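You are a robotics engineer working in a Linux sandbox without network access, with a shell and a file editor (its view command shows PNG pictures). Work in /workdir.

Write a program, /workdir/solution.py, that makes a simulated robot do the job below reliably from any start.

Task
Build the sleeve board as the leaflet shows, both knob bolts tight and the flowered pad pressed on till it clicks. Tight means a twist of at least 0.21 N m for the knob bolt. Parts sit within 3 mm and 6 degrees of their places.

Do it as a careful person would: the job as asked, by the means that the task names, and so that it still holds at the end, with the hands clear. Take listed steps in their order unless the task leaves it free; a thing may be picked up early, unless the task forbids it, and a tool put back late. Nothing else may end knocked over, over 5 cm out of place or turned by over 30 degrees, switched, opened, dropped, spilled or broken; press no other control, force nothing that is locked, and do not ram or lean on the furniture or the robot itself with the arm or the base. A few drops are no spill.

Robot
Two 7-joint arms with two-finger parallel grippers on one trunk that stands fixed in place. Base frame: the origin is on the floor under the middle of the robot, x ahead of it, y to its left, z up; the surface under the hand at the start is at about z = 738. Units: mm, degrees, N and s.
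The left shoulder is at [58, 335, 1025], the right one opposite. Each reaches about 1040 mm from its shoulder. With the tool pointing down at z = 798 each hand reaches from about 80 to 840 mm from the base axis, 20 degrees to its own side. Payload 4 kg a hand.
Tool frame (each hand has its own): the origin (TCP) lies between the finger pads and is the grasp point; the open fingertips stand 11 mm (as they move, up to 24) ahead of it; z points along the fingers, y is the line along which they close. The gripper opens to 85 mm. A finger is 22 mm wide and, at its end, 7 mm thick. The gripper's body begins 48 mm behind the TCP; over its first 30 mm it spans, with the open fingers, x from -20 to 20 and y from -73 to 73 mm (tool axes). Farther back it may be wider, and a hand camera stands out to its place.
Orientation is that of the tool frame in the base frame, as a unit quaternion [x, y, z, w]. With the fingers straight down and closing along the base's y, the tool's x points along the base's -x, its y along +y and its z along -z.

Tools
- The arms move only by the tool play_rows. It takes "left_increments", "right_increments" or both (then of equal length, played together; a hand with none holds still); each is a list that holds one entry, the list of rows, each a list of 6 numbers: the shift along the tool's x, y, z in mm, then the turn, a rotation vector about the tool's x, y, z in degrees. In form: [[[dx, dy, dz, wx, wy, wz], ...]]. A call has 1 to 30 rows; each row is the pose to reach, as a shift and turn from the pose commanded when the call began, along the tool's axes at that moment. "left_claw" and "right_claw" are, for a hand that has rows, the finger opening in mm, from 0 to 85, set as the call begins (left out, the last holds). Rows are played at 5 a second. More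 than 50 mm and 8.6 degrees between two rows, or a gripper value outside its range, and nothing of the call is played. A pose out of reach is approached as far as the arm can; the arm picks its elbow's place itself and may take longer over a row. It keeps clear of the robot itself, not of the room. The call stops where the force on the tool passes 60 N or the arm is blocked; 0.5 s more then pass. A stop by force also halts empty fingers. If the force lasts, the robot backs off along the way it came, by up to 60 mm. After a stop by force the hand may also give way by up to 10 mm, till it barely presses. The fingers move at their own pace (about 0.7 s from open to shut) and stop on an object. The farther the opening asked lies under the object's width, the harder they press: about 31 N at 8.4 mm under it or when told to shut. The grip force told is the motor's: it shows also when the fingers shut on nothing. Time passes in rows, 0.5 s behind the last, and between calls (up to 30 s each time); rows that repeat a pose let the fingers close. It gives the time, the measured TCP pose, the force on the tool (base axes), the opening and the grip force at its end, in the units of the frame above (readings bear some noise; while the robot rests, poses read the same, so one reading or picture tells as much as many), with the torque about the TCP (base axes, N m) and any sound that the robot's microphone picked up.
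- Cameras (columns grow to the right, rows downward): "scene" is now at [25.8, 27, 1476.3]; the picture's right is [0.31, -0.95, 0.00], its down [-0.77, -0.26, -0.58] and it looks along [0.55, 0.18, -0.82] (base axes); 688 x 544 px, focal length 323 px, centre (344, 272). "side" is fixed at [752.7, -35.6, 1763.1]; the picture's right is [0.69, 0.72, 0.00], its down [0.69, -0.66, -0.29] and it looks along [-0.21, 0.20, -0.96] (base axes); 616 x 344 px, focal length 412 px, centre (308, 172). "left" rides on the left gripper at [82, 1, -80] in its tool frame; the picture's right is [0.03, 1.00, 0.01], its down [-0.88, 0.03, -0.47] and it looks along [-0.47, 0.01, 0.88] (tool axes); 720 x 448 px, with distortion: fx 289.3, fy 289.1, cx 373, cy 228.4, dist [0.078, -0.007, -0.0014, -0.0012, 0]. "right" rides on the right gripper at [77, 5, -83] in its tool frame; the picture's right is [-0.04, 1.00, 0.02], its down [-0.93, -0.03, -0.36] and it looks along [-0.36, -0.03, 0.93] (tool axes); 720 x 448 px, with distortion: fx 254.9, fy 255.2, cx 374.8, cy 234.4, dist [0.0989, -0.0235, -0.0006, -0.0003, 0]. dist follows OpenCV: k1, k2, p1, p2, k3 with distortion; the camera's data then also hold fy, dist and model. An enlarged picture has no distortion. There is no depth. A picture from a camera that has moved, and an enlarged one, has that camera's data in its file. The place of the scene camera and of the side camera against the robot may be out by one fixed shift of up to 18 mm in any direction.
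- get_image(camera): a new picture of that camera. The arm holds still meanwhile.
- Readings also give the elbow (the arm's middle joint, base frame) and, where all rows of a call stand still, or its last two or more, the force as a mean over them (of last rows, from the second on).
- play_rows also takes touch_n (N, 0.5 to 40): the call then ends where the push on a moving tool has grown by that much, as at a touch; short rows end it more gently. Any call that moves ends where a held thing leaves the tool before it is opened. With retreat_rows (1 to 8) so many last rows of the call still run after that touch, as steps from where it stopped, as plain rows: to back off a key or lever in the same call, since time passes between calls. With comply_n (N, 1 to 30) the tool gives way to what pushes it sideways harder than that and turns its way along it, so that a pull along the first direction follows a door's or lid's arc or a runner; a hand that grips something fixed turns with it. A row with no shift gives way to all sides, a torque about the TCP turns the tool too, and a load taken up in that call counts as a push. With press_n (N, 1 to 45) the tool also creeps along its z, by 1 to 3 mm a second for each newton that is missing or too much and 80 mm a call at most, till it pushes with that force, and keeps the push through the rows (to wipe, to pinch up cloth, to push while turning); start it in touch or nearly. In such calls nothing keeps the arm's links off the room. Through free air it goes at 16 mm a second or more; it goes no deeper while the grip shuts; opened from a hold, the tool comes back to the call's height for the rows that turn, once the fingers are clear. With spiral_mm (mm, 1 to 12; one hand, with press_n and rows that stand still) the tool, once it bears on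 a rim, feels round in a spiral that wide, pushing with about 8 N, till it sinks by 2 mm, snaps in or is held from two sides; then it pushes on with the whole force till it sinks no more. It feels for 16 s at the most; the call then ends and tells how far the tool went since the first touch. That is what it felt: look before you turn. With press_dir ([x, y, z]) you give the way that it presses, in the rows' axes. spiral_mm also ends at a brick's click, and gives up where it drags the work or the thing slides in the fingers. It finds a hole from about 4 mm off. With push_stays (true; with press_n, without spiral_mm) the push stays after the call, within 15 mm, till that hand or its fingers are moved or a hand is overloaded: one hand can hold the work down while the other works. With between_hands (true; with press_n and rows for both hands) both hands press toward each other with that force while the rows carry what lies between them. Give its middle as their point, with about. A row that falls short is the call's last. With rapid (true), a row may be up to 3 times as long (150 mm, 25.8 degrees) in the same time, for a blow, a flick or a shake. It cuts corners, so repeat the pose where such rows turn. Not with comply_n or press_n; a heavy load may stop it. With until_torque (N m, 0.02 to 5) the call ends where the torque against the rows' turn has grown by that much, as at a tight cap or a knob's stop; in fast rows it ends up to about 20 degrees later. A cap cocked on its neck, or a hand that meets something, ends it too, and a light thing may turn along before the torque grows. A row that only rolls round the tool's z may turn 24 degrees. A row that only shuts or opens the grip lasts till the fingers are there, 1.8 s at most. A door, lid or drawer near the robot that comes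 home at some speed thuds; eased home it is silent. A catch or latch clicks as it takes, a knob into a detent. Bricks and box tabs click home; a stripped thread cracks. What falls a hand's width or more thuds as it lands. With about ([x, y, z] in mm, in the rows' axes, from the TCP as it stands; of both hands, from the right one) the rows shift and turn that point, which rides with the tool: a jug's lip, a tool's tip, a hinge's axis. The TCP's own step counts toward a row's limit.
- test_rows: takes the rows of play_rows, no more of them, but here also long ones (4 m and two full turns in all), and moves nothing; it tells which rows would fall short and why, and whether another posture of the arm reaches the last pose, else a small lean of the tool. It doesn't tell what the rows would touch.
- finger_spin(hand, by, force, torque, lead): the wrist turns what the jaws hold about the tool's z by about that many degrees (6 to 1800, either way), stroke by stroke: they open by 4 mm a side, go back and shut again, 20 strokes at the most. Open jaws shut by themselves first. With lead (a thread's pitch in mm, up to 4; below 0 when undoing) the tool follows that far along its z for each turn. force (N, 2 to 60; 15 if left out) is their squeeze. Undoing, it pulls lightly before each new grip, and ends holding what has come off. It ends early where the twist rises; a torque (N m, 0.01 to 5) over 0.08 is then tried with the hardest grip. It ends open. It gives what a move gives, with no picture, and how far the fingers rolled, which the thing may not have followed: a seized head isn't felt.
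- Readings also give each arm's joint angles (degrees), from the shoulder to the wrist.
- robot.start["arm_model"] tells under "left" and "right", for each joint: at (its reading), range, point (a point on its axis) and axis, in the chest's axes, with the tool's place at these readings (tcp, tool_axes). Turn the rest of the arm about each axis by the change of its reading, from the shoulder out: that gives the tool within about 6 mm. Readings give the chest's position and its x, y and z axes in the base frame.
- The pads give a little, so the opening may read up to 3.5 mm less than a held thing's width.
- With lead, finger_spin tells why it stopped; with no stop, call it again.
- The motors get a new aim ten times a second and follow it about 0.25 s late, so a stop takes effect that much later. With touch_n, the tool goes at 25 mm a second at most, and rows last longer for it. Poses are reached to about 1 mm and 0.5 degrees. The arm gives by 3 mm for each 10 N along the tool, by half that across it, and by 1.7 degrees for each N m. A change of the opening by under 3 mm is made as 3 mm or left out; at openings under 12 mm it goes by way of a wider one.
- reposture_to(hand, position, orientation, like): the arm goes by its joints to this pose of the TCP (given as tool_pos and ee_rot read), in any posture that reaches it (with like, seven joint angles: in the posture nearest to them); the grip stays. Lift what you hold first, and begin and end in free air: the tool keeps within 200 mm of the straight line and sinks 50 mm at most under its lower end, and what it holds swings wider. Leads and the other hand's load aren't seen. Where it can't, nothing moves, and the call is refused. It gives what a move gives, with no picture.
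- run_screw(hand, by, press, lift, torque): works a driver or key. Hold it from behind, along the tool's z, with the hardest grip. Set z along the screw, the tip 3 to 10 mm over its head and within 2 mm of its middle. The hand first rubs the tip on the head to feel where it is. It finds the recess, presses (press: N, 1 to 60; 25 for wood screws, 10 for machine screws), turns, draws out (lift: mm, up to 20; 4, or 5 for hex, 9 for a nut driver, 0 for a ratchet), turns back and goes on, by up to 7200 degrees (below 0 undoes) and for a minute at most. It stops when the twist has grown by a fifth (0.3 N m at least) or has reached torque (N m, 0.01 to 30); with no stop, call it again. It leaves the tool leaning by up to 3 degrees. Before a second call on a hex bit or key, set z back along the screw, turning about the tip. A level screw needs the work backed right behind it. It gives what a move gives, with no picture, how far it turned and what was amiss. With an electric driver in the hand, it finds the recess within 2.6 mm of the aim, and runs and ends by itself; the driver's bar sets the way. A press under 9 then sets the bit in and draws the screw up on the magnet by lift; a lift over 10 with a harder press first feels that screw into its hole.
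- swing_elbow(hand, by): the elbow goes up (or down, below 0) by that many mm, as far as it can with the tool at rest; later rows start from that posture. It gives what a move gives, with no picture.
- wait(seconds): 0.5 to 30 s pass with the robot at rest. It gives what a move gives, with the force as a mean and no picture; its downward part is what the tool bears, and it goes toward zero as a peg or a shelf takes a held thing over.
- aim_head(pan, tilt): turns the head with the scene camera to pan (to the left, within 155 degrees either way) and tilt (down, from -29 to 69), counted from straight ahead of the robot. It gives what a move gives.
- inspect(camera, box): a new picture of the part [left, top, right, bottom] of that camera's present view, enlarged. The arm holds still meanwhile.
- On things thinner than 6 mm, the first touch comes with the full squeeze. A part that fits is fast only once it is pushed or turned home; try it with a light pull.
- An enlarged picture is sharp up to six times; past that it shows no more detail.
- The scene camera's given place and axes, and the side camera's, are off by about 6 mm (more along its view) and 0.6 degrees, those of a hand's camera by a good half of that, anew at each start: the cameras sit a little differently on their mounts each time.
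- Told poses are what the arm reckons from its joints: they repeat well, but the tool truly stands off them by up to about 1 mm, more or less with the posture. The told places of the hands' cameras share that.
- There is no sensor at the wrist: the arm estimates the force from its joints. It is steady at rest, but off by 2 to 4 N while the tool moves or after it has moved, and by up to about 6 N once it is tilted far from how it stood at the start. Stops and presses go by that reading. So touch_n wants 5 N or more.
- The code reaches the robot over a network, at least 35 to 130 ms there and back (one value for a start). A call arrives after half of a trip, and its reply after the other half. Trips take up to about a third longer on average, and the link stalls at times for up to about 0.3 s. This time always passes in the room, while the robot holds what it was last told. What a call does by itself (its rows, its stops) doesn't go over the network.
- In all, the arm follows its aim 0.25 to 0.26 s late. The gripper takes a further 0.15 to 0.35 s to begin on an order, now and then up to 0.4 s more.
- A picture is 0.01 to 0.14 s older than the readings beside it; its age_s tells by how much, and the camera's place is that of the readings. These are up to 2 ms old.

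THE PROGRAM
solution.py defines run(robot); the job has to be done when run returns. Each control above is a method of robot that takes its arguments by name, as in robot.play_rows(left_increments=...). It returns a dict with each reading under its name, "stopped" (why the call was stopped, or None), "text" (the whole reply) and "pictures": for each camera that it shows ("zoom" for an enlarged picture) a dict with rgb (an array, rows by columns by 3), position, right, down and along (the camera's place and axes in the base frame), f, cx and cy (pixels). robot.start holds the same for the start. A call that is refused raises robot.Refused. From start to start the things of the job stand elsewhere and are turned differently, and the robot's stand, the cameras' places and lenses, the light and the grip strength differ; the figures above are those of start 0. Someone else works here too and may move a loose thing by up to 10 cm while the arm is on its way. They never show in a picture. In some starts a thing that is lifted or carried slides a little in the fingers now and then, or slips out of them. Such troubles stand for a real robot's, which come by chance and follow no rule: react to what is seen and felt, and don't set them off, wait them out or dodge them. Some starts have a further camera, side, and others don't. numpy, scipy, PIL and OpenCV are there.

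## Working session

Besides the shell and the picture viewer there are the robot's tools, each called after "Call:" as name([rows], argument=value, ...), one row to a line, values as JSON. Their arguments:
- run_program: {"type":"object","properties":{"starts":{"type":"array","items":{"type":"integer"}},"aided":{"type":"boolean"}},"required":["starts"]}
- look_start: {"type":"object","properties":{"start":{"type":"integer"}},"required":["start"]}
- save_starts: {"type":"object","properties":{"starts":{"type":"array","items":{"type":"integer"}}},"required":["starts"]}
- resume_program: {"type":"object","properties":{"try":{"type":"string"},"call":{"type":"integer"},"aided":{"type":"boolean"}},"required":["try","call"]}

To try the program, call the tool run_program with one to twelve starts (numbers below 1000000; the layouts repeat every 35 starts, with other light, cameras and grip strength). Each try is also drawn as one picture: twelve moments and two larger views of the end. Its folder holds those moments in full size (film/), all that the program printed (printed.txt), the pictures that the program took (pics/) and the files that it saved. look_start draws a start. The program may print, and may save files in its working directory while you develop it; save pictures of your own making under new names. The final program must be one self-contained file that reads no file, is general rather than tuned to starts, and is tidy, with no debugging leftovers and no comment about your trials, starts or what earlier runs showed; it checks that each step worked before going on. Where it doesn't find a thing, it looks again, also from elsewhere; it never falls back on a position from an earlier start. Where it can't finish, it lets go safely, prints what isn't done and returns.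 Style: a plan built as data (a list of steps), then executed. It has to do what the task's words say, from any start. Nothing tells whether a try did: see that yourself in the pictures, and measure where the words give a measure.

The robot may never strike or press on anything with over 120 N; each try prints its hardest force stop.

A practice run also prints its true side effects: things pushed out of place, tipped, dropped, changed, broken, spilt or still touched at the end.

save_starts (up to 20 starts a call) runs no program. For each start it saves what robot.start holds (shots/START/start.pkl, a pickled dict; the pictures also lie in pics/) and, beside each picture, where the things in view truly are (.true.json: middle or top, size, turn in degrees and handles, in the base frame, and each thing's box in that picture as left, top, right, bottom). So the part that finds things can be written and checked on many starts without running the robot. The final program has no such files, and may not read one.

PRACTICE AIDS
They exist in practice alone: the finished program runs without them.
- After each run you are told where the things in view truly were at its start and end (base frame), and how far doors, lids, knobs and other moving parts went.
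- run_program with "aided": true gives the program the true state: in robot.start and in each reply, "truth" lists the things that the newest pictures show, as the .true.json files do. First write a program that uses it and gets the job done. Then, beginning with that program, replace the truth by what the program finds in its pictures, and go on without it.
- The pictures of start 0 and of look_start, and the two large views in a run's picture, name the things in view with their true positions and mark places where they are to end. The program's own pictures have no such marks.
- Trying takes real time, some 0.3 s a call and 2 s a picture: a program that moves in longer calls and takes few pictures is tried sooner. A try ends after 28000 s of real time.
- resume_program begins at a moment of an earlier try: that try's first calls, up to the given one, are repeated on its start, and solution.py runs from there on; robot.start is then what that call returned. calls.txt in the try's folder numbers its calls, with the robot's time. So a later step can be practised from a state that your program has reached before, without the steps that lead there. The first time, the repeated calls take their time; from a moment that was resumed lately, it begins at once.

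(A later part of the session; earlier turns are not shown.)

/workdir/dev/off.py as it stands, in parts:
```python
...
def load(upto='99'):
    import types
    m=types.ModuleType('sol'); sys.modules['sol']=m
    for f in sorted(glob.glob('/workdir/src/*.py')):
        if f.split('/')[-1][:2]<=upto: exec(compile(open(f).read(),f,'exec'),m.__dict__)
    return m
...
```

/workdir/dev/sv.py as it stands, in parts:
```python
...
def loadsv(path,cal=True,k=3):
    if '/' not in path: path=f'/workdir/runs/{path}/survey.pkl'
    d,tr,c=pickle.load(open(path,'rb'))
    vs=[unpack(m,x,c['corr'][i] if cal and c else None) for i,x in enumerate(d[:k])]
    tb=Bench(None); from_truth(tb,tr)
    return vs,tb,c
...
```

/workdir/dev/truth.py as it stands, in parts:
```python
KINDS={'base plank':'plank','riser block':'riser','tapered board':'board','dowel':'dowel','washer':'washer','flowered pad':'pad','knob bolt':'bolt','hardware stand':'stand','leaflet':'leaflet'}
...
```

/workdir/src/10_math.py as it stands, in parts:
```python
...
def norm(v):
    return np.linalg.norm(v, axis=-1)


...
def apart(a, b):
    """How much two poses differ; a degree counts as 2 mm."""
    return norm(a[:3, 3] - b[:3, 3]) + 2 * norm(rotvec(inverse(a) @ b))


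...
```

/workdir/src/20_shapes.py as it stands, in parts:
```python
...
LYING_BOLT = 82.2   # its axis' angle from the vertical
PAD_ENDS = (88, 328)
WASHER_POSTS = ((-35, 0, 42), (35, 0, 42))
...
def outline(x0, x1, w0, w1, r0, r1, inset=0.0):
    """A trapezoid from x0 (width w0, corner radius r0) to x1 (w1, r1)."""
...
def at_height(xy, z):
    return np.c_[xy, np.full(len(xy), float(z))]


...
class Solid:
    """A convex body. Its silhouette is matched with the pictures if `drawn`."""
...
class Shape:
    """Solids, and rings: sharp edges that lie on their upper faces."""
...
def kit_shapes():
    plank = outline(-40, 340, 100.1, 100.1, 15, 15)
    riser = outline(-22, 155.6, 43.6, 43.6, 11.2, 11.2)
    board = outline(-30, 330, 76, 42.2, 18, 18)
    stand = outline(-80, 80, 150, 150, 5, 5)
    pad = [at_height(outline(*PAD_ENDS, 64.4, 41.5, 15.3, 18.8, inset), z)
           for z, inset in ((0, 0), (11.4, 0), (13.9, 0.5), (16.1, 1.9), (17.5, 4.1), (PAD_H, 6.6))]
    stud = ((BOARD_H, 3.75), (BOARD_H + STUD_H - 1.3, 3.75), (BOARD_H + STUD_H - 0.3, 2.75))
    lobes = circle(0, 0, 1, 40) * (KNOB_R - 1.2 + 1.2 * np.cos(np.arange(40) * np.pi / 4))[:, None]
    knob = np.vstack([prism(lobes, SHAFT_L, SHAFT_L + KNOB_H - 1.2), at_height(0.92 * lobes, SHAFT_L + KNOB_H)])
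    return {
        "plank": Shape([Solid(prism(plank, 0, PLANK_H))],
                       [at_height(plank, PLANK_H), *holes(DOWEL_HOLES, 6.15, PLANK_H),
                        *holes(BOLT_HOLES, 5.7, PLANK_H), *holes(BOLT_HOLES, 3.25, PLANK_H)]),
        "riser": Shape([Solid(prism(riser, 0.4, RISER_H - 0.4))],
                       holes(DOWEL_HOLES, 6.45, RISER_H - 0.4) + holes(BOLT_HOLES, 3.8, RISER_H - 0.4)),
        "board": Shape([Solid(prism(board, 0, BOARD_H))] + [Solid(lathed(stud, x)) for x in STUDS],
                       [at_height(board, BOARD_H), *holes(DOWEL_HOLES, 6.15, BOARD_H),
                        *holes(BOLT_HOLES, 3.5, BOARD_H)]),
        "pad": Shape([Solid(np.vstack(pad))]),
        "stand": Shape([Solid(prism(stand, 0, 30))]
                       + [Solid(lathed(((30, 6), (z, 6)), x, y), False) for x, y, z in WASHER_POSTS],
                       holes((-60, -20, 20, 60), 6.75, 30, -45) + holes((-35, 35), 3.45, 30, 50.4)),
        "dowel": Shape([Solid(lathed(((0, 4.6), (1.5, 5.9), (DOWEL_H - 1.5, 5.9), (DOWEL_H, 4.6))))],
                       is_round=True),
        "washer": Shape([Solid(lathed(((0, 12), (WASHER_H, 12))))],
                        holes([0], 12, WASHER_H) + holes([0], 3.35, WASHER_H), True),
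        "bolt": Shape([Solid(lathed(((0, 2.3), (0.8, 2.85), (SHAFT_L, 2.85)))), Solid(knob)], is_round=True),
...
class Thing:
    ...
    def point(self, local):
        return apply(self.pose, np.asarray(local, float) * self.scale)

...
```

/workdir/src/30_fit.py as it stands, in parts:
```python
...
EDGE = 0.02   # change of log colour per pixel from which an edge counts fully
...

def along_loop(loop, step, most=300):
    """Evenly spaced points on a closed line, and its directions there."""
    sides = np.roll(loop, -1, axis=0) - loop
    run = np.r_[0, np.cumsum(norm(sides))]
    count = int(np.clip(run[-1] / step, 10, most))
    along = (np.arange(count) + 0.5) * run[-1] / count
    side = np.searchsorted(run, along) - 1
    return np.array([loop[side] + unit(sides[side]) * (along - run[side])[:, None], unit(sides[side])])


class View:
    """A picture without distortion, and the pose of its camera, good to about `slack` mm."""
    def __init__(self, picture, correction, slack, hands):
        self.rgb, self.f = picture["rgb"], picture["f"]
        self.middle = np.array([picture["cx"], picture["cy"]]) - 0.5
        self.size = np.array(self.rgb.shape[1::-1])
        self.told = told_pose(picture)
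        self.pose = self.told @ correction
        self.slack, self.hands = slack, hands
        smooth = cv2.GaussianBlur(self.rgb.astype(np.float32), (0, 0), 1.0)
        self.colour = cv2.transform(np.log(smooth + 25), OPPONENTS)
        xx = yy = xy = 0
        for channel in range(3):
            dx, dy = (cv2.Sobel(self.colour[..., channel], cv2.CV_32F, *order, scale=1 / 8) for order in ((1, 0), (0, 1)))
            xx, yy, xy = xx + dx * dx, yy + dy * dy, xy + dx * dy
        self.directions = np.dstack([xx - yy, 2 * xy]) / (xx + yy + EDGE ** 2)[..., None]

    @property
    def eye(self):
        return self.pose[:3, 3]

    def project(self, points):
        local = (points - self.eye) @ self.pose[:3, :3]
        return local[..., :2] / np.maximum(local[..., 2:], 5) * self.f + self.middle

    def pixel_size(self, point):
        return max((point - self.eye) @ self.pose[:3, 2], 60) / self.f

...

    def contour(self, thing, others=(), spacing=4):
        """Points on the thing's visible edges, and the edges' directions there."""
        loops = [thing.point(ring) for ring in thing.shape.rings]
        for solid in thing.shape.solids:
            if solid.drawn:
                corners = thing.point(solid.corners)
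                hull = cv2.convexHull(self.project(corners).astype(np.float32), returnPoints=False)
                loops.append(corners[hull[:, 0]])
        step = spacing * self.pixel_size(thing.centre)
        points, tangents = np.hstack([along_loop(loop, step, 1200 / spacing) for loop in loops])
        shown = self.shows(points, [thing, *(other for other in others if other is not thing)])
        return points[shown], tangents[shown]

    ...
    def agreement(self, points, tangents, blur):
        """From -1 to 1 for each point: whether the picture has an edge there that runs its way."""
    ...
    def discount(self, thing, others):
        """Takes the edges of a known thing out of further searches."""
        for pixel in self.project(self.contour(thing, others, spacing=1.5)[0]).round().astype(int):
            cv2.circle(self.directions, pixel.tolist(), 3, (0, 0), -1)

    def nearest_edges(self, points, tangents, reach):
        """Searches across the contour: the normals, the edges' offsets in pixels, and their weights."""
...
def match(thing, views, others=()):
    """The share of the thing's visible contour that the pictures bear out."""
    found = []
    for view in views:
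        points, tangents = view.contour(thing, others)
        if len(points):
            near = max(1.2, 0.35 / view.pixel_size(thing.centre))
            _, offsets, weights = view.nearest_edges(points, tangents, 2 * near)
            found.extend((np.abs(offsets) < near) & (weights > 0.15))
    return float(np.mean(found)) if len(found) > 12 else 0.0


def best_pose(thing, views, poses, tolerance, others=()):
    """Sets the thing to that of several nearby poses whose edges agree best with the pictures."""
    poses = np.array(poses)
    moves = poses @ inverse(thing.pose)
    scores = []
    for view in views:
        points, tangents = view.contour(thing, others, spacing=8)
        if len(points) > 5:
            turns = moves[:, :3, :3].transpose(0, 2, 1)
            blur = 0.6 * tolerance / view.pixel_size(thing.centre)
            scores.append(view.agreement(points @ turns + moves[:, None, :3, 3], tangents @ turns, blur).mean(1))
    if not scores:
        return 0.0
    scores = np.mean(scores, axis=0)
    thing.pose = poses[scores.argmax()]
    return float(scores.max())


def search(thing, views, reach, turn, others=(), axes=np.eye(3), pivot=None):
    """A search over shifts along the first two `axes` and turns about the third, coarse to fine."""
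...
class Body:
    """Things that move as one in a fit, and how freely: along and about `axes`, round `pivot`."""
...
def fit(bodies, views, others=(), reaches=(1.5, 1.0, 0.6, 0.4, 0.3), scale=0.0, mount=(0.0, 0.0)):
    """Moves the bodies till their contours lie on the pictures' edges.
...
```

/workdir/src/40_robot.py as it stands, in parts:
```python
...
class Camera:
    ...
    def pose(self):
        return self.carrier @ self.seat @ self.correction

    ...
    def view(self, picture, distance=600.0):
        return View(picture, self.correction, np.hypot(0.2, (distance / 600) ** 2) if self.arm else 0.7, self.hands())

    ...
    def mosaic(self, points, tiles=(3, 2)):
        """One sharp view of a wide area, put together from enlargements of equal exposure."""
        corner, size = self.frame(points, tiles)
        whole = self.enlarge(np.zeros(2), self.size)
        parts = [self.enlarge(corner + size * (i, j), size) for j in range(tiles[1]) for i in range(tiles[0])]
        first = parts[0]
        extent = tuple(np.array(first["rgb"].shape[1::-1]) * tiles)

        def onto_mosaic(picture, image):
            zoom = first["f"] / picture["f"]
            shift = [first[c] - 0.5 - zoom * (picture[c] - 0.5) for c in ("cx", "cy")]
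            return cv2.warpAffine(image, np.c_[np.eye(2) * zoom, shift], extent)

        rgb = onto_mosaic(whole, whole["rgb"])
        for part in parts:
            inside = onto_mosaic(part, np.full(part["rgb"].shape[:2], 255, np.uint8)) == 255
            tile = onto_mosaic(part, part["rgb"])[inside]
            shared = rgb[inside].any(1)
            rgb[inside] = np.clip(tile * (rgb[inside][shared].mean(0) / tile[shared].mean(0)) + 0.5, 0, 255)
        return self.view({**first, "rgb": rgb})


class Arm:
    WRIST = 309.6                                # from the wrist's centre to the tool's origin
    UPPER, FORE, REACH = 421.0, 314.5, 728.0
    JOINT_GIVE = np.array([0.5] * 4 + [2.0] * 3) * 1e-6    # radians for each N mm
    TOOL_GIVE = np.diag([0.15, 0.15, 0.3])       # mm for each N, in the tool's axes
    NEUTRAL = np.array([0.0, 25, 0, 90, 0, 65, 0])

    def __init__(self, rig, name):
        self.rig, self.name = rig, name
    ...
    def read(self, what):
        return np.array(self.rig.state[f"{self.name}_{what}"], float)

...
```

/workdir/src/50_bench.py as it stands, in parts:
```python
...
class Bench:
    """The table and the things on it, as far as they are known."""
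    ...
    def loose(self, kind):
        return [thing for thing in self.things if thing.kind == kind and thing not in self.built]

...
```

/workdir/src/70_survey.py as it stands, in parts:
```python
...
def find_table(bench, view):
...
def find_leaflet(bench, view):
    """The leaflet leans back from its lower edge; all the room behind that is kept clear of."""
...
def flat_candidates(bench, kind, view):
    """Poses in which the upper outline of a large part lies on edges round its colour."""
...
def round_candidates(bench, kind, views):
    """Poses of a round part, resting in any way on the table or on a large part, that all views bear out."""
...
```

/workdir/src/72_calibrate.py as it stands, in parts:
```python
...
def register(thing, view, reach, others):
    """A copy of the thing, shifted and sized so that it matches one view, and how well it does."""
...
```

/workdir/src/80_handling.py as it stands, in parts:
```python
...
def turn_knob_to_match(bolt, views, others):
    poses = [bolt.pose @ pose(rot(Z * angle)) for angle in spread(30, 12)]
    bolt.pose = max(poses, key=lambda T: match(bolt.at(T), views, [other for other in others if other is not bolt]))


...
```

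View /tmp/m.png

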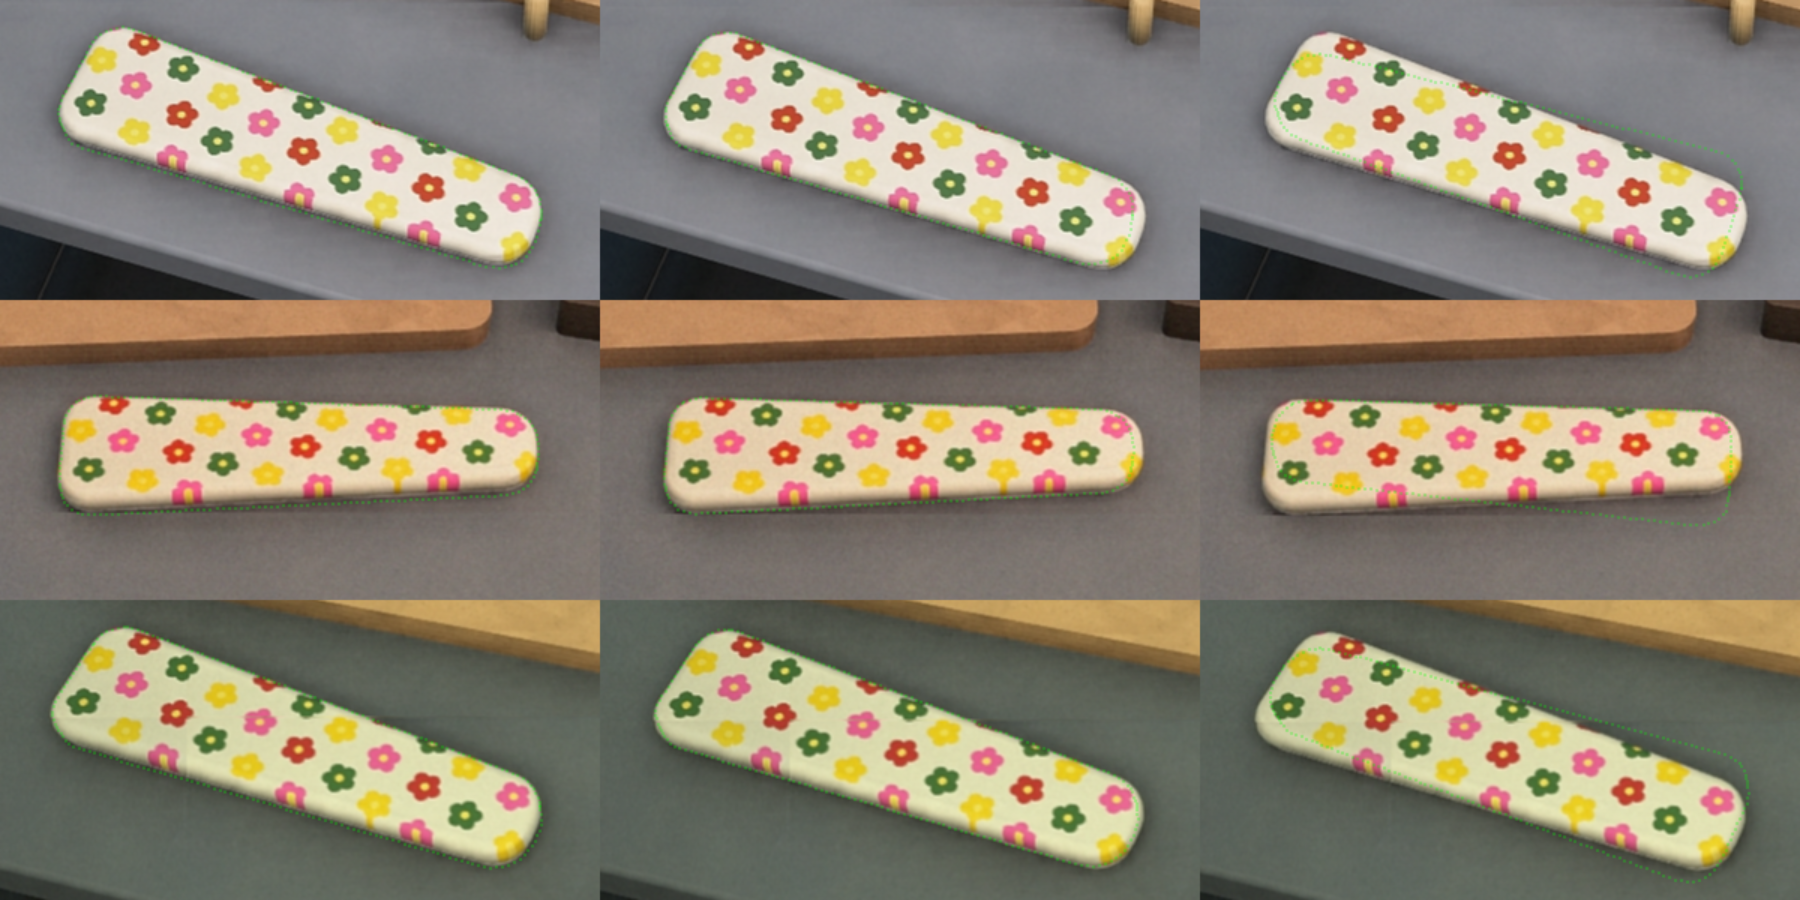

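```bash
cd /workdir && python3 - <<'E'
s=open('src/30_fit.py').read()
s=s.replace('''        self.directions = np.dstack([xx - yy, 2 * xy]) / (xx + yy + EDGE ** 2)[..., None]
''','''        self.directions = np.dstack([xx - yy, 2 * xy]) / (xx + yy + EDGE ** 2)[..., None]
        self.grain = float(np.clip(3.5 * np.percentile(norm(self.directions[::7, ::7]), 40), 0.06, 0.25))
''')
s=s.replace('''    def contour(self, thing, others=(), spacing=4):''','''    def contour(self, thing, others=(), spacing=4, most=300):''')
s=s.replace("along_loop(loop, step, 1200 / spacing)","along_loop(loop, step, most)").replace("def along_loop(loop, step, most=300)","def along_loop(loop, step, most)")
s=s.replace("spacing=1.5)[0]","1.5, 900)[0]").replace("view.contour(thing, others, spacing=8)","view.contour(thing, others, 8, 70)")
old=s[s.index("        points, tangents = view.contour(thing, others)\n        if len(points):"):s.index("    return float(np.mean(found))")]
new='''        points, tangents = view.contour(thing, others, most=70)
        if len(points):
            near = max(1.2, 0.35 / view.pixel_size(thing.centre))
            offsets = view.nearest_edges(points, tangents, 2 * near)[1]
            found.extend((np.abs(offsets) < near) & (view.agreement(points, tangents, 0) > view.grain))
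'''
s=s.replace(old,new)
open('src/30_fit.py','w').write(s)
s=open('src/40_robot.py').read()
old=s[s.index("        first = parts[0]\n"):s.index("class Arm:")]
new='''        height, width = parts[0]["rgb"].shape[:2]
        mosaic = {**parts[0], "rgb": np.zeros((height * tiles[1], width * tiles[0], 3), np.uint8)}

        def warped(image, source, target):
            zoom = target["f"] / source["f"]
            shift = [target[c] - 0.5 - zoom * (source[c] - 0.5) for c in ("cx", "cy")]
            return cv2.warpAffine(image, np.c_[np.eye(2) * zoom, shift], target["rgb"].shape[1::-1])

        mosaic["rgb"] = warped(whole["rgb"], whole, mosaic)
        for part in parts:
            model = warped(whole["rgb"], whole, part)
            wanted, given = (cv2.blur(np.float32(image * (model > 0)), (91, 91)) + 1 for image in (model, part["rgb"]))
            tile = np.clip(part["rgb"] * wanted / given + 0.5, 0, 255).astype(np.uint8)
            inside = warped(np.full((height, width), 255, np.uint8), part, mosaic) == 255
            mosaic["rgb"][inside] = warped(tile, part, mosaic)[inside]
        return self.view(mosaic)


'''
open('src/40_robot.py','w').write(s.replace(old,new))
E
cat > /tmp/t3.py <<'E'
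import sys; sys.path.insert(0,'/workdir/dev'); from sv import *
from scipy.optimize import minimize
data=[]
for n in ALL:
    vs,tb,c=loadsv(n)
    if not c: continue
    for t in tb.things: t.scale=c['scale'] if t.kind!='leaflet' else 1
    big=[t for t in tb.things if t.kind in('plank','board','riser','stand')]
    for t in big+tb.loose('pad'): t.pose[2,3]=c['level']
    fit([Body([t],(3,3,0),(0,0,2)) for t in big],vs,tb.things,(3,2,1,.5))
    pad=tb.loose('pad')[0]; cr=[]
    print(n,[round(v.grain,2) for v in vs],[round(match(t,vs,tb.things),2) for t in big],[ (t.centre-[x for x in pickle.load(open(f'runs/{n}/survey.pkl','rb'))[1] if KINDS.get(x['name'])==t.kind][0]['centre'])[:2].round(1).tolist() for t in big])
    for v in vs:
        p=v.project(pad.point(pad.shape.solids[0].corners)); lo=np.clip(p.min(0)-30,0,v.size).astype(int); hi=np.clip(p.max(0)+30,0,v.size).astype(int)
        if (hi-lo).min()<70: continue
        cr.append(View(dict(rgb=v.rgb[lo[1]:hi[1],lo[0]:hi[0]].copy(),f=v.f,cx=v.middle[0]+.5-lo[0],cy=v.middle[1]+.5-lo[1],position=v.eye,right=v.pose[:3,0],down=v.pose[:3,1],along=v.pose[:3,2]),np.eye(4),0,v.hands))
    data.append((cr,pad,[t for t in tb.things if t is not pad]))
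def ev(z0,L,w0,w1):
    sh=Shape([Solid(np.vstack([at_height(outline(208-L/2,208+L/2, w0, w1, 15.3, 18.8, inset), z) for z, inset in ((z0, 0), (11.4, 0), (13.9, 0.5), (16.1, 1.9), (17.5, 4.1), (18, 6.6))]))]); r=[];d=[]
    for vs,pad,o in data:
        t=Thing('pad',sh,pad.pose,pad.scale); fit([Body([t],(3,3,0),(0,0,2))],vs,o,(2,1,.5,.4)); r.append(match(t,vs,o)); d.append(t.point((208,0,0))-pad.point((208,0,0)))
    print(z0,L,w0,w1,np.mean(r).round(3),np.mean(d,0),np.std(d,0))
for z0 in (0,1.5,2.5,3.5,4.5): ev(z0,240,64.4,41.5)
for a in ((239,64.4,41.5),(241,64.4,41.5),(240,63.4,40.5),(240,65.4,42.5)): ev(3,*a)
E
python3 /tmp/t3.py
```

```text
020_start3 [0.25, 0.16, 0.2] [0.94, 0.94, 0.99, 0.76] [[1.0, 0.2], [1.2, 0.9], [1.6, -0.7], [0.8, -0.6]]
020_start4 [0.25, 0.25, 0.25] [0.96, 0.95, 0.99, 0.82] [[0.3, 0.8], [1.1, 1.2], [0.9, 1.1], [1.0, -0.8]]
020_start5 [0.25, 0.25, 0.25] [0.94, 0.79, 0.99, 0.7] [[1.9, -0.3], [1.6, 1.4], [1.7, -0.5], [0.9, -1.4]]
020_start7 [0.07, 0.13, 0.25] [0.95, 0.84, 0.98, 0.84] [[-0.5, 0.3], [-0.5, 0.6], [-0.5, -0.4], [0.5, -1.0]]
020_start17 [0.25, 0.25, 0.13] [0.95, 0.95, 0.99, 0.86] [[0.7, 0.1], [1.3, 0.1], [0.7, -0.5], [1.0, -1.6]]
020_start18 [0.25, 0.1, 0.18] [0.95, 0.91, 0.99, 0.6] [[0.6, 0.2], [1.0, 0.6], [1.2, 0.3], [0.4, -0.9]]
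020_start22 [0.17, 0.1, 0.07] [0.98, 1.0, 1.0, 0.81] [[0.7, 0.6], [0.3, 1.5], [1.0, 0.6], [0.1, -0.1]]
020_start26 [0.15, 0.25, 0.06] [0.88, 0.89, 0.94, 0.66] [[0.1, 0.7], [-0.1, 1.1], [0.2, 0.1], [-0.6, -0.9]]
020_start28 [0.25, 0.12, 0.25] [0.94, 0.94, 1.0, 0.8] [[0.7, 0.1], [0.6, 1.0], [1.1, 0.4], [1.1, -0.9]]
020_start34 [0.09, 0.11, 0.11] [0.95, 0.97, 1.0, 0.87] [[0.3, 0.3], [0.6, 0.3], [0.6, -0.3], [0.4, -0.8]]
0 240 64.4 41.5 0.725 [0.51 0.39 0.  ] [0.46 0.59 0.  ]
1.5 240 64.4 41.5 0.75 [0.58 0.1  0.  ] [0.67 0.61 0.  ]
2.5 240 64.4 41.5 0.751 [0.55 0.65 0.  ] [0.43 0.41 0.  ]
3.5 240 64.4 41.5 0.785 [0.49 0.71 0.  ] [0.44 0.41 0.  ]
4.5 240 64.4 41.5 0.792 [0.55 0.38 0.  ] [0.5  0.43 0.  ]
3 239 64.4 41.5 0.767 [0.41 0.92 0.  ] [0.52 0.44 0.  ]
3 241 64.4 41.5 0.786 [0.42 0.39 0.  ] [0.45 0.46 0.  ]
3 240 63.4 40.5 0.677 [0.66 0.59 0.  ] [0.44 0.54 0.  ]
3 240 65.4 42.5 0.758 [0.14 0.44 0.  ] [0.5  0.61 0.  ]
```

```bash
cd /workdir && cat > /tmp/t4.py <<'E'
import sys; sys.path.insert(0,'/workdir/dev'); from sv import *
for n in ALL[:6]:
    vs,tb,c=loadsv(n)
    print(n,[ (1000*np.percentile(np.abs(cv2.Sobel(v.colour,cv2.CV_32F,1,0,scale=1/8))[::5,::5].reshape(-1,3),50,axis=0)).round(1) for v in vs])
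E
python3 /tmp/t4.py
```

```text
020_start3 [array([4.2, 2.8, 2.3], dtype=float32), array([2.3, 1.6, 1.1], dtype=float32), array([2.7, 1.9, 1.4], dtype=float32)]
020_start4 [array([4.2, 2.8, 2.1], dtype=float32), array([3.3, 2.1, 1.5], dtype=float32), array([4.4, 2.8, 2.2], dtype=float32)]
020_start5 [array([4.5, 3.1, 2.4], dtype=float32), array([4.8, 3.2, 2.3], dtype=float32), array([3.4, 2.3, 1.7], dtype=float32)]
020_start7 [array([1.5, 1.1, 0.8], dtype=float32), array([2.2, 1.5, 1.1], dtype=float32), array([3.4, 2.3, 1.8], dtype=float32)]
020_start17 [array([5.4, 3.6, 2.8], dtype=float32), array([4.6, 2.9, 2.2], dtype=float32), array([2.1, 1.5, 1.1], dtype=float32)]
020_start18 [array([3.1, 2.2, 1.6], dtype=float32), array([1.7, 1.3, 0.9], dtype=float32), array([2.6, 1.9, 1.4], dtype=float32)]
```

```bash
cd /workdir && python3 - <<'E'
s=open('src/30_fit.py').read()
s=s.replace('''        xx = yy = xy = 0
''','''        noise = np.median(np.abs(np.diff(self.colour[::7, :, 0])))
        if noise > 0.0025:
            self.colour = cv2.GaussianBlur(self.colour, (0, 0), min(np.sqrt(noise / 0.002 - 1), 1.2))
        xx = yy = xy = 0
''')
open('src/30_fit.py','w').write(s)
s=open('src/20_shapes.py').read()
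s=s.replace("PAD_ENDS = (88, 328)","PAD_ENDS = (88.7, 329.3)").replace("((0, 0), (11.4, 0), (13.9","((0, 0), (4, 0), (11.4, 0), (13.9").replace("64.4, 41.5,","64.6, 41.7,").replace('''Shape([Solid(np.vstack(pad))])''','''Shape([Solid(np.vstack(pad[1:])), Solid(np.vstack(pad[:2]), False)])''')
open('src/20_shapes.py','w').write(s)
E
cat > /tmp/t.py <<'E'
import sys; sys.path.insert(0,'/workdir/dev'); from sv import *
for n in (sys.argv[1:] or ALL+OLD):
    vs,tb,c=loadsv(n,False,1); v=vs[0]; b=Bench(None); t0=time.time(); v.slack=0
    find_table(b,v); out=[]
    for k in ['stand','plank','riser','board','pad']:
        cs=[]
        for t in flat_candidates(b,k,v):
            if k=='stand': t=register(t,v,12,b.things)[0]
            else:
                search(t,[v],8,3,b.things); fit([Body([t],(5,5,0),(.4,.4,2))],[v],b.things,(3,2,1,.5),scale=.01)
            cs.append((match(t,[v],b.things),t))
        cs.sort(key=lambda c:-c[0]); t=cs[0][1]; b.things.append(t); tr=[x for x in tb.things if x.kind==k][0]
        if k=='stand': b.scale=t.scale
        wrong=[q for q,o in cs if apart(o.pose,t.pose)>15]
        out.append('%s %.2f/%.2f d%.0f s%.3f'%(k,cs[0][0],max(wrong),apart(t.pose,tr.pose),t.scale))
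    print(n,*out,'%.1fs'%(time.time()-t0))
E
python3 /tmp/t.py
```

```text
020_start3 stand 0.84/0.46 d16 s0.980 plank 0.89/0.69 d14 s0.987 riser 1.00/0.62 d15 s0.978 board 1.00/0.59 d14 s0.984 pad 0.90/0.63 d13 s0.982 11.0s
020_start4 stand 0.86/0.47 d5 s0.968 plank 0.88/0.68 d7 s0.974 riser 1.00/0.64 d9 s0.973 board 1.00/0.57 d7 s0.976 pad 0.93/0.66 d6 s0.971 12.0s
020_start5 stand 0.66/0.49 d15 s0.953 plank 0.90/0.62 d13 s0.972 riser 1.00/0.66 d13 s0.962 board 1.00/0.60 d15 s0.970 pad 0.67/0.56 d14 s0.932 11.5s
020_start7 stand 0.91/0.61 d9 s0.931 plank 0.99/0.72 d11 s0.935 riser 1.00/0.68 d14 s0.930 board 1.00/0.61 d14 s0.933 pad 0.97/0.73 d10 s0.930 13.6s
020_start17 stand 0.85/0.49 d7 s0.968 plank 0.90/0.69 d14 s0.967 riser 1.00/0.64 d20 s0.957 board 0.99/0.56 d17 s0.963 pad 0.90/0.67 d15 s0.969 11.4s
020_start18 stand 0.84/0.49 d21 s0.986 plank 0.90/0.69 d25 s0.996 riser 1.00/0.63 d28 s0.995 board 1.00/0.59 d25 s0.996 pad 0.96/0.76 d23 s0.992 11.8s
020_start20 stand 0.89/0.57 d46 s0.906 plank 0.91/0.76 d47 s0.913 riser 1.00/0.67 d52 s0.903 board 0.99/0.62 d52 s0.912 pad 0.89/0.69 d40 s0.920 10.0s
020_start21 stand 0.89/0.49 d22 s0.983 plank 0.89/0.68 d23 s0.993 riser 1.00/0.61 d26 s0.995 board 1.00/0.56 d23 s0.995 pad 0.96/0.69 d23 s0.991 13.3s
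020_start22 stand 0.89/0.51 d13 s0.983 plank 0.94/0.68 d12 s0.982 riser 1.00/0.61 d12 s0.974 board 1.00/0.59 d11 s0.981 pad 0.91/0.73 d15 s0.980 13.0s
020_start26 stand 0.89/0.56 d15 s0.948 plank 0.94/0.72 d11 s0.950 riser 0.99/0.68 d9 s0.944 board 1.00/0.59 d10 s0.950 pad 0.89/0.69 d17 s0.945 12.5s
020_start28 stand 0.88/0.54 d6 s0.921 plank 0.87/0.66 d7 s0.930 riser 0.99/0.61 d5 s0.929 board 1.00/0.57 d5 s0.930 pad 0.84/0.57 d5 s0.929 13.3s
020_start34 stand 0.91/0.61 d13 s0.988 plank 0.88/0.70 d13 s0.992 riser 0.99/0.65 d12 s0.990 board 1.00/0.62 d11 s0.991 pad 0.96/0.67 d15 s0.994 12.2s
017_start0 stand 0.86/0.50 d16 s0.959 plank 0.87/0.69 d9 s0.963 riser 0.98/0.62 d16 s0.955 board 1.00/0.54 d15 s0.958 pad 0.83/0.66 d10 s0.959 11.7s
017_start12 stand 0.90/0.58 d13 s0.923 plank 0.95/0.74 d15 s0.927 riser 1.00/0.69 d18 s0.919 board 1.00/0.59 d19 s0.925 pad 0.86/0.67 d16 s0.921 13.0s
017_start29 stand 0.76/0.51 d14 s0.956 plank 0.89/0.70 d16 s0.957 riser 1.00/0.68 d18 s0.945 board 1.00/0.57 d21 s0.953 pad 0.70/0.60 d15 s0.952 10.3s
016_start9 stand 0.71/0.58 d20 s0.956 plank 0.96/0.65 d16 s0.976 riser 1.00/0.64 d16 s0.975 board 1.00/0.62 d16 s0.977 pad 0.91/0.69 d15 s0.975 12.3s
```

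```bash
cd /workdir && cat > /tmp/t5.py <<'E'
import sys; sys.path.insert(0,'/workdir/dev'); from sv import *
for n in (sys.argv[1:] or ALL):
    vs,tb,c=loadsv(n)
    if not c: continue
    b=Bench(None); b.level,b.scale=c['level'],c['scale']; find_table(b,vs[0])
    b.things=[t for t in tb.things if t.kind in('plank','board','riser','stand','pad')]
    for t in b.things: t.pose[2,3]=b.level; t.scale=b.scale
    fit([Body([t],(3,3,0),(0,0,2)) for t in b.things],vs,b.things,(3,2,1,.5))
    for v in vs:
        for t in b.things: v.discount(t,b.things)
    b.things.append(find_leaflet(b,vs[0]))
    print(n)
    for k in('washer','bolt','dowel'):
        t0=time.time(); out=[]
        for t in round_candidates(b,k,vs):
            if k=='bolt': turn_knob_to_match(t,vs,b.things)
            fit([Body([t],(2,2,2),(4,4,20*(k=='bolt')),t.pose[:3,:3])],vs,b.things,(2,1,.5))
            tr=min(tb.loose(k),key=lambda x:norm(x.centre-t.centre)); d=norm(tr.centre-t.centre)
            out.append('%.2f/%.2f'%(t.score,match(t,vs,b.things))+('[%.0f t%.0f:%.0f]'%(d,t.tilt,tr.tilt) if d<15 else ''))
        print('  ',*m.DBG[-1],'%.1fs'%(time.time()-t0),*out)
E
python3 /tmp/t5.py | cut -c1-220
```

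```text
020_start3
   washer 30725 30725 2.5s 0.92/0.75[2 t5:0] 0.76/0.67[3 t6:0] 0.34/0.30 0.27/0.27 0.28/0.31 0.36/0.29
   bolt 1807 1788930 38.4s 0.62/0.50[3 t82:82] 0.46/0.49[4 t87:82] 0.35/0.45 0.40/0.46 0.38/0.33[12 t71:82] 0.32/0.51
   dowel 7269 399795 9.3s 0.82/0.97[3 t1:0] 0.83/0.93[2 t0:0] 0.85/0.86[2 t1:0] 0.73/0.62[2 t89:90] 0.84/0.87[2 t1:0] 0.74/0.66[2 t89:90] 0.73/0.63[2 t90:90] 0.39/0.28 0.54/0.47[5 t17:0] 0.36/0.40
020_start4
   washer 28771 28771 2.5s 0.93/0.82[1 t1:0] 0.82/0.72[2 t1:0] 0.29/0.27 0.39/0.28 0.36/0.15 0.29/0.39
   bolt 1138 1126620 28.2s 0.66/0.53[13 t95:82] 0.53/0.45[3 t80:78] 0.45/0.41[9 t77:82] 0.40/0.52 0.24/0.22 0.23/0.31
   dowel 6488 356840 8.7s 0.86/0.99[1 t1:0] 0.91/0.97[1 t1:0] 0.88/0.97[1 t1:0] 0.85/0.97[2 t0:0] 0.92/0.98[1 t1:0] 0.91/0.98[1 t1:0] 0.84/0.97[2 t0:0] 0.30/0.24 0.73/0.97[1 t1:0] 0.36/0.34
020_start5
   washer 30030 30030 2.2s 0.92/0.72[3 t4:0] 0.80/0.56[3 t4:0] 0.42/0.42 0.29/0.28 0.34/0.60 0.30/0.54
   bolt 1760 1742400 30.2s 0.70/0.55[2 t80:82] 0.73/0.66[2 t81:82] 0.43/0.38[4 t69:82] 0.41/0.56 0.30/0.50 0.29/0.19
   dowel 8340 458700 11.1s 0.79/0.90[2 t1:0] 0.71/0.74[1 t1:0] 0.68/0.91[2 t0:0] 0.69/0.69[1 t1:0] 0.39/0.50 0.37/0.39 0.31/0.45 0.31/0.41 0.38/0.38 0.36/0.28
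020_start7
   washer 30699 30699 2.5s 0.95/0.83[1 t1:0] 0.72/0.82[2 t6:0] 0.37/0.34 0.41/0.45 0.34/0.50 0.35/0.44
   bolt 1957 1937430 35.5s 0.59/0.60[3 t83:82] 0.58/0.47[3 t85:82] 0.37/0.35[5 t82:82] 0.35/0.51 0.33/0.49 0.33/0.46
   dowel 7467 410685 10.6s 0.82/0.99[1 t1:0] 0.92/1.00[1 t1:0] 0.90/0.93[2 t1:0] 0.76/0.83[1 t1:0] 0.92/0.99[1 t1:0] 0.77/0.86[1 t1:0] 0.92/0.99[1 t1:0] 0.90/0.93[2 t1:0] 0.92/1.00[1 t1:0] 0.90/0.95[2 t1:0]
020_start17
   washer 23889 23889 2.4s 0.93/0.72[2 t6:0] 0.78/0.63[2 t6:0] 0.39/0.20 0.47/0.65 0.46/0.73 0.45/0.65
   bolt 1342 1328580 27.5s 0.78/0.72[3 t82:82] 0.48/0.42[2 t78:82] 0.35/0.58 0.36/0.62 0.28/0.27[14 t75:82] 0.22/0.20
   dowel 7519 413545 10.1s 0.86/0.99[2 t1:0] 0.81/0.86[2 t1:0] 0.74/0.85[2 t1:0] 0.38/0.31 0.36/0.29 0.44/0.26 0.39/0.19 0.44/0.41 0.39/0.39 0.31/0.31
020_start18
   washer 29948 29948 2.5s 0.95/0.85[1 t1:0] 0.83/0.71[1 t1:0] 0.36/0.33 0.29/0.40 0.45/0.62 0.26/0.27
   bolt 782 774180 19.4s 0.68/0.55[5 t83:82] 0.52/0.57[3 t62:63] 0.37/0.33[3 t78:82] 0.35/0.59 0.24/0.60 0.24/0.40
   dowel 6916 380380 9.0s 0.87/0.99[1 t1:0] 0.91/0.96[2 t1:0] 0.85/0.95[1 t0:0] 0.80/0.95[1 t1:0] 0.38/0.44 0.36/0.54 0.34/0.36 0.44/0.47[9 t29:0] 0.39/0.31 0.42/0.40
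020_start22
   washer 25247 25247 2.3s 0.92/0.89[1 t1:0] 0.82/0.78[1 t1:0] 0.40/0.37 0.30/0.39 0.34/0.43 0.33/0.55
   bolt 2263 2240370 38.6s 0.68/0.81[1 t82:82] 0.70/0.80[1 t83:82] 0.29/0.43 0.26/0.36 0.32/0.65 0.31/0.62
   dowel 7343 403865 10.4s 0.83/0.91[0 t0:0] 0.69/0.85[1 t1:0] 0.69/0.94[2 t0:0] 0.55/0.72[1 t1:0] 0.70/0.85[1 t1:0] 0.43/0.50 0.29/0.48 0.37/0.46 0.54/0.73[1 t0:0] 0.39/0.42[10 t50:0]
020_start26
   washer 32192 32192 2.7s 0.95/0.79[1 t4:0] 0.83/0.69[2 t2:0] 0.36/0.34 0.36/0.41 0.37/0.76 0.29/0.31
   bolt 2118 2096820 44.4s 0.77/0.74[0 t93:93] 0.67/0.59[2 t81:82] 0.28/0.20 0.28/0.21 0.28/0.38 0.31/0.31
   dowel 8539 469645 12.0s 0.90/0.96[3 t1:0] 0.93/0.98[2 t1:0] 0.83/0.90[2 t1:0] 0.68/0.84[1 t1:0] 0.36/0.32 0.46/0.48[10 t27:0] 0.35/0.31 0.40/0.45[14 t44:0] 0.89/0.98[2 t1:0] 0.32/0.33
020_start28
   washer 29973 29973 2.5s 0.92/0.82[1 t1:0] 0.85/0.63[2 t4:0] 0.39/0.45 0.37/0.37 0.29/0.23 0.26/0.77
   bolt 2005 1984950 34.2s 0.74/0.62[2 t82:82] 0.67/0.72[1 t82:82] 0.42/0.41[11 t74:82] 0.43/0.33[6 t80:82] 0.27/0.29 0.30/0.36
   dowel 7683 422565 11.5s 0.93/1.00[1 t1:0] 0.94/0.99[2 t1:0] 0.77/0.79[2 t0:0] 0.55/0.94 0.45/0.77 0.35/0.41[10 t52:0] 0.41/0.58 0.37/0.35 0.37/0.88 0.36/0.88
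020_start34
   washer 26521 26521 2.7s 0.90/0.80[1 t6:0] 0.72/0.79[1 t7:0] 0.37/0.32 0.32/0.32 0.36/0.35 0.56/0.71
   bolt 1599 1583010 35.1s 0.56/0.56[2 t84:82] 0.61/0.60[2 t82:82] 0.41/0.39[4 t73:82] 0.28/0.31 0.30/0.39 0.35/0.29
   dowel 8255 454025 10.9s 0.80/0.97[1 t1:0] 0.82/0.87[2 t0:0] 0.83/0.91[1 t0:0] 0.69/0.97[1 t0:0] 0.37/0.49 0.36/0.62 0.35/0.38[10 t70:0] 0.39/0.27 0.29/0.39 0.28/0.43
```

```bash
cd /workdir && cat > /tmp/t6.py <<'E'
import sys; sys.path.insert(0,'/workdir/dev'); from sv import *
rows=[]
for n,ps in (('020_start3',[(534,-175,760),(751,-195,760)]),('020_start4',[(749,-153,751),(609,-108,777)]),('020_start17',[(714,73,756),(736,-246,749)]),('020_start28',[(709,-358,754),(469,324,771)])):
    vs,tb,c=loadsv(n); row=[]
    for p in ps:
        for v in vs:
            x,y=v.project(np.array(p,float)); s=int(130/v.pixel_size(np.array(p))); im=cv2.resize(cv2.getRectSubPix(v.rgb[:,:,::-1].copy(),(s,s),(x,y)),(320,320),interpolation=cv2.INTER_CUBIC)
            row.append(im if v is vs[0] else im[::-1,::-1])
    rows.append(np.hstack(row))
cv2.imwrite('/tmp/m.png',np.vstack(rows))
E
python3 /tmp/t6.py
```

```text
(no output)
```

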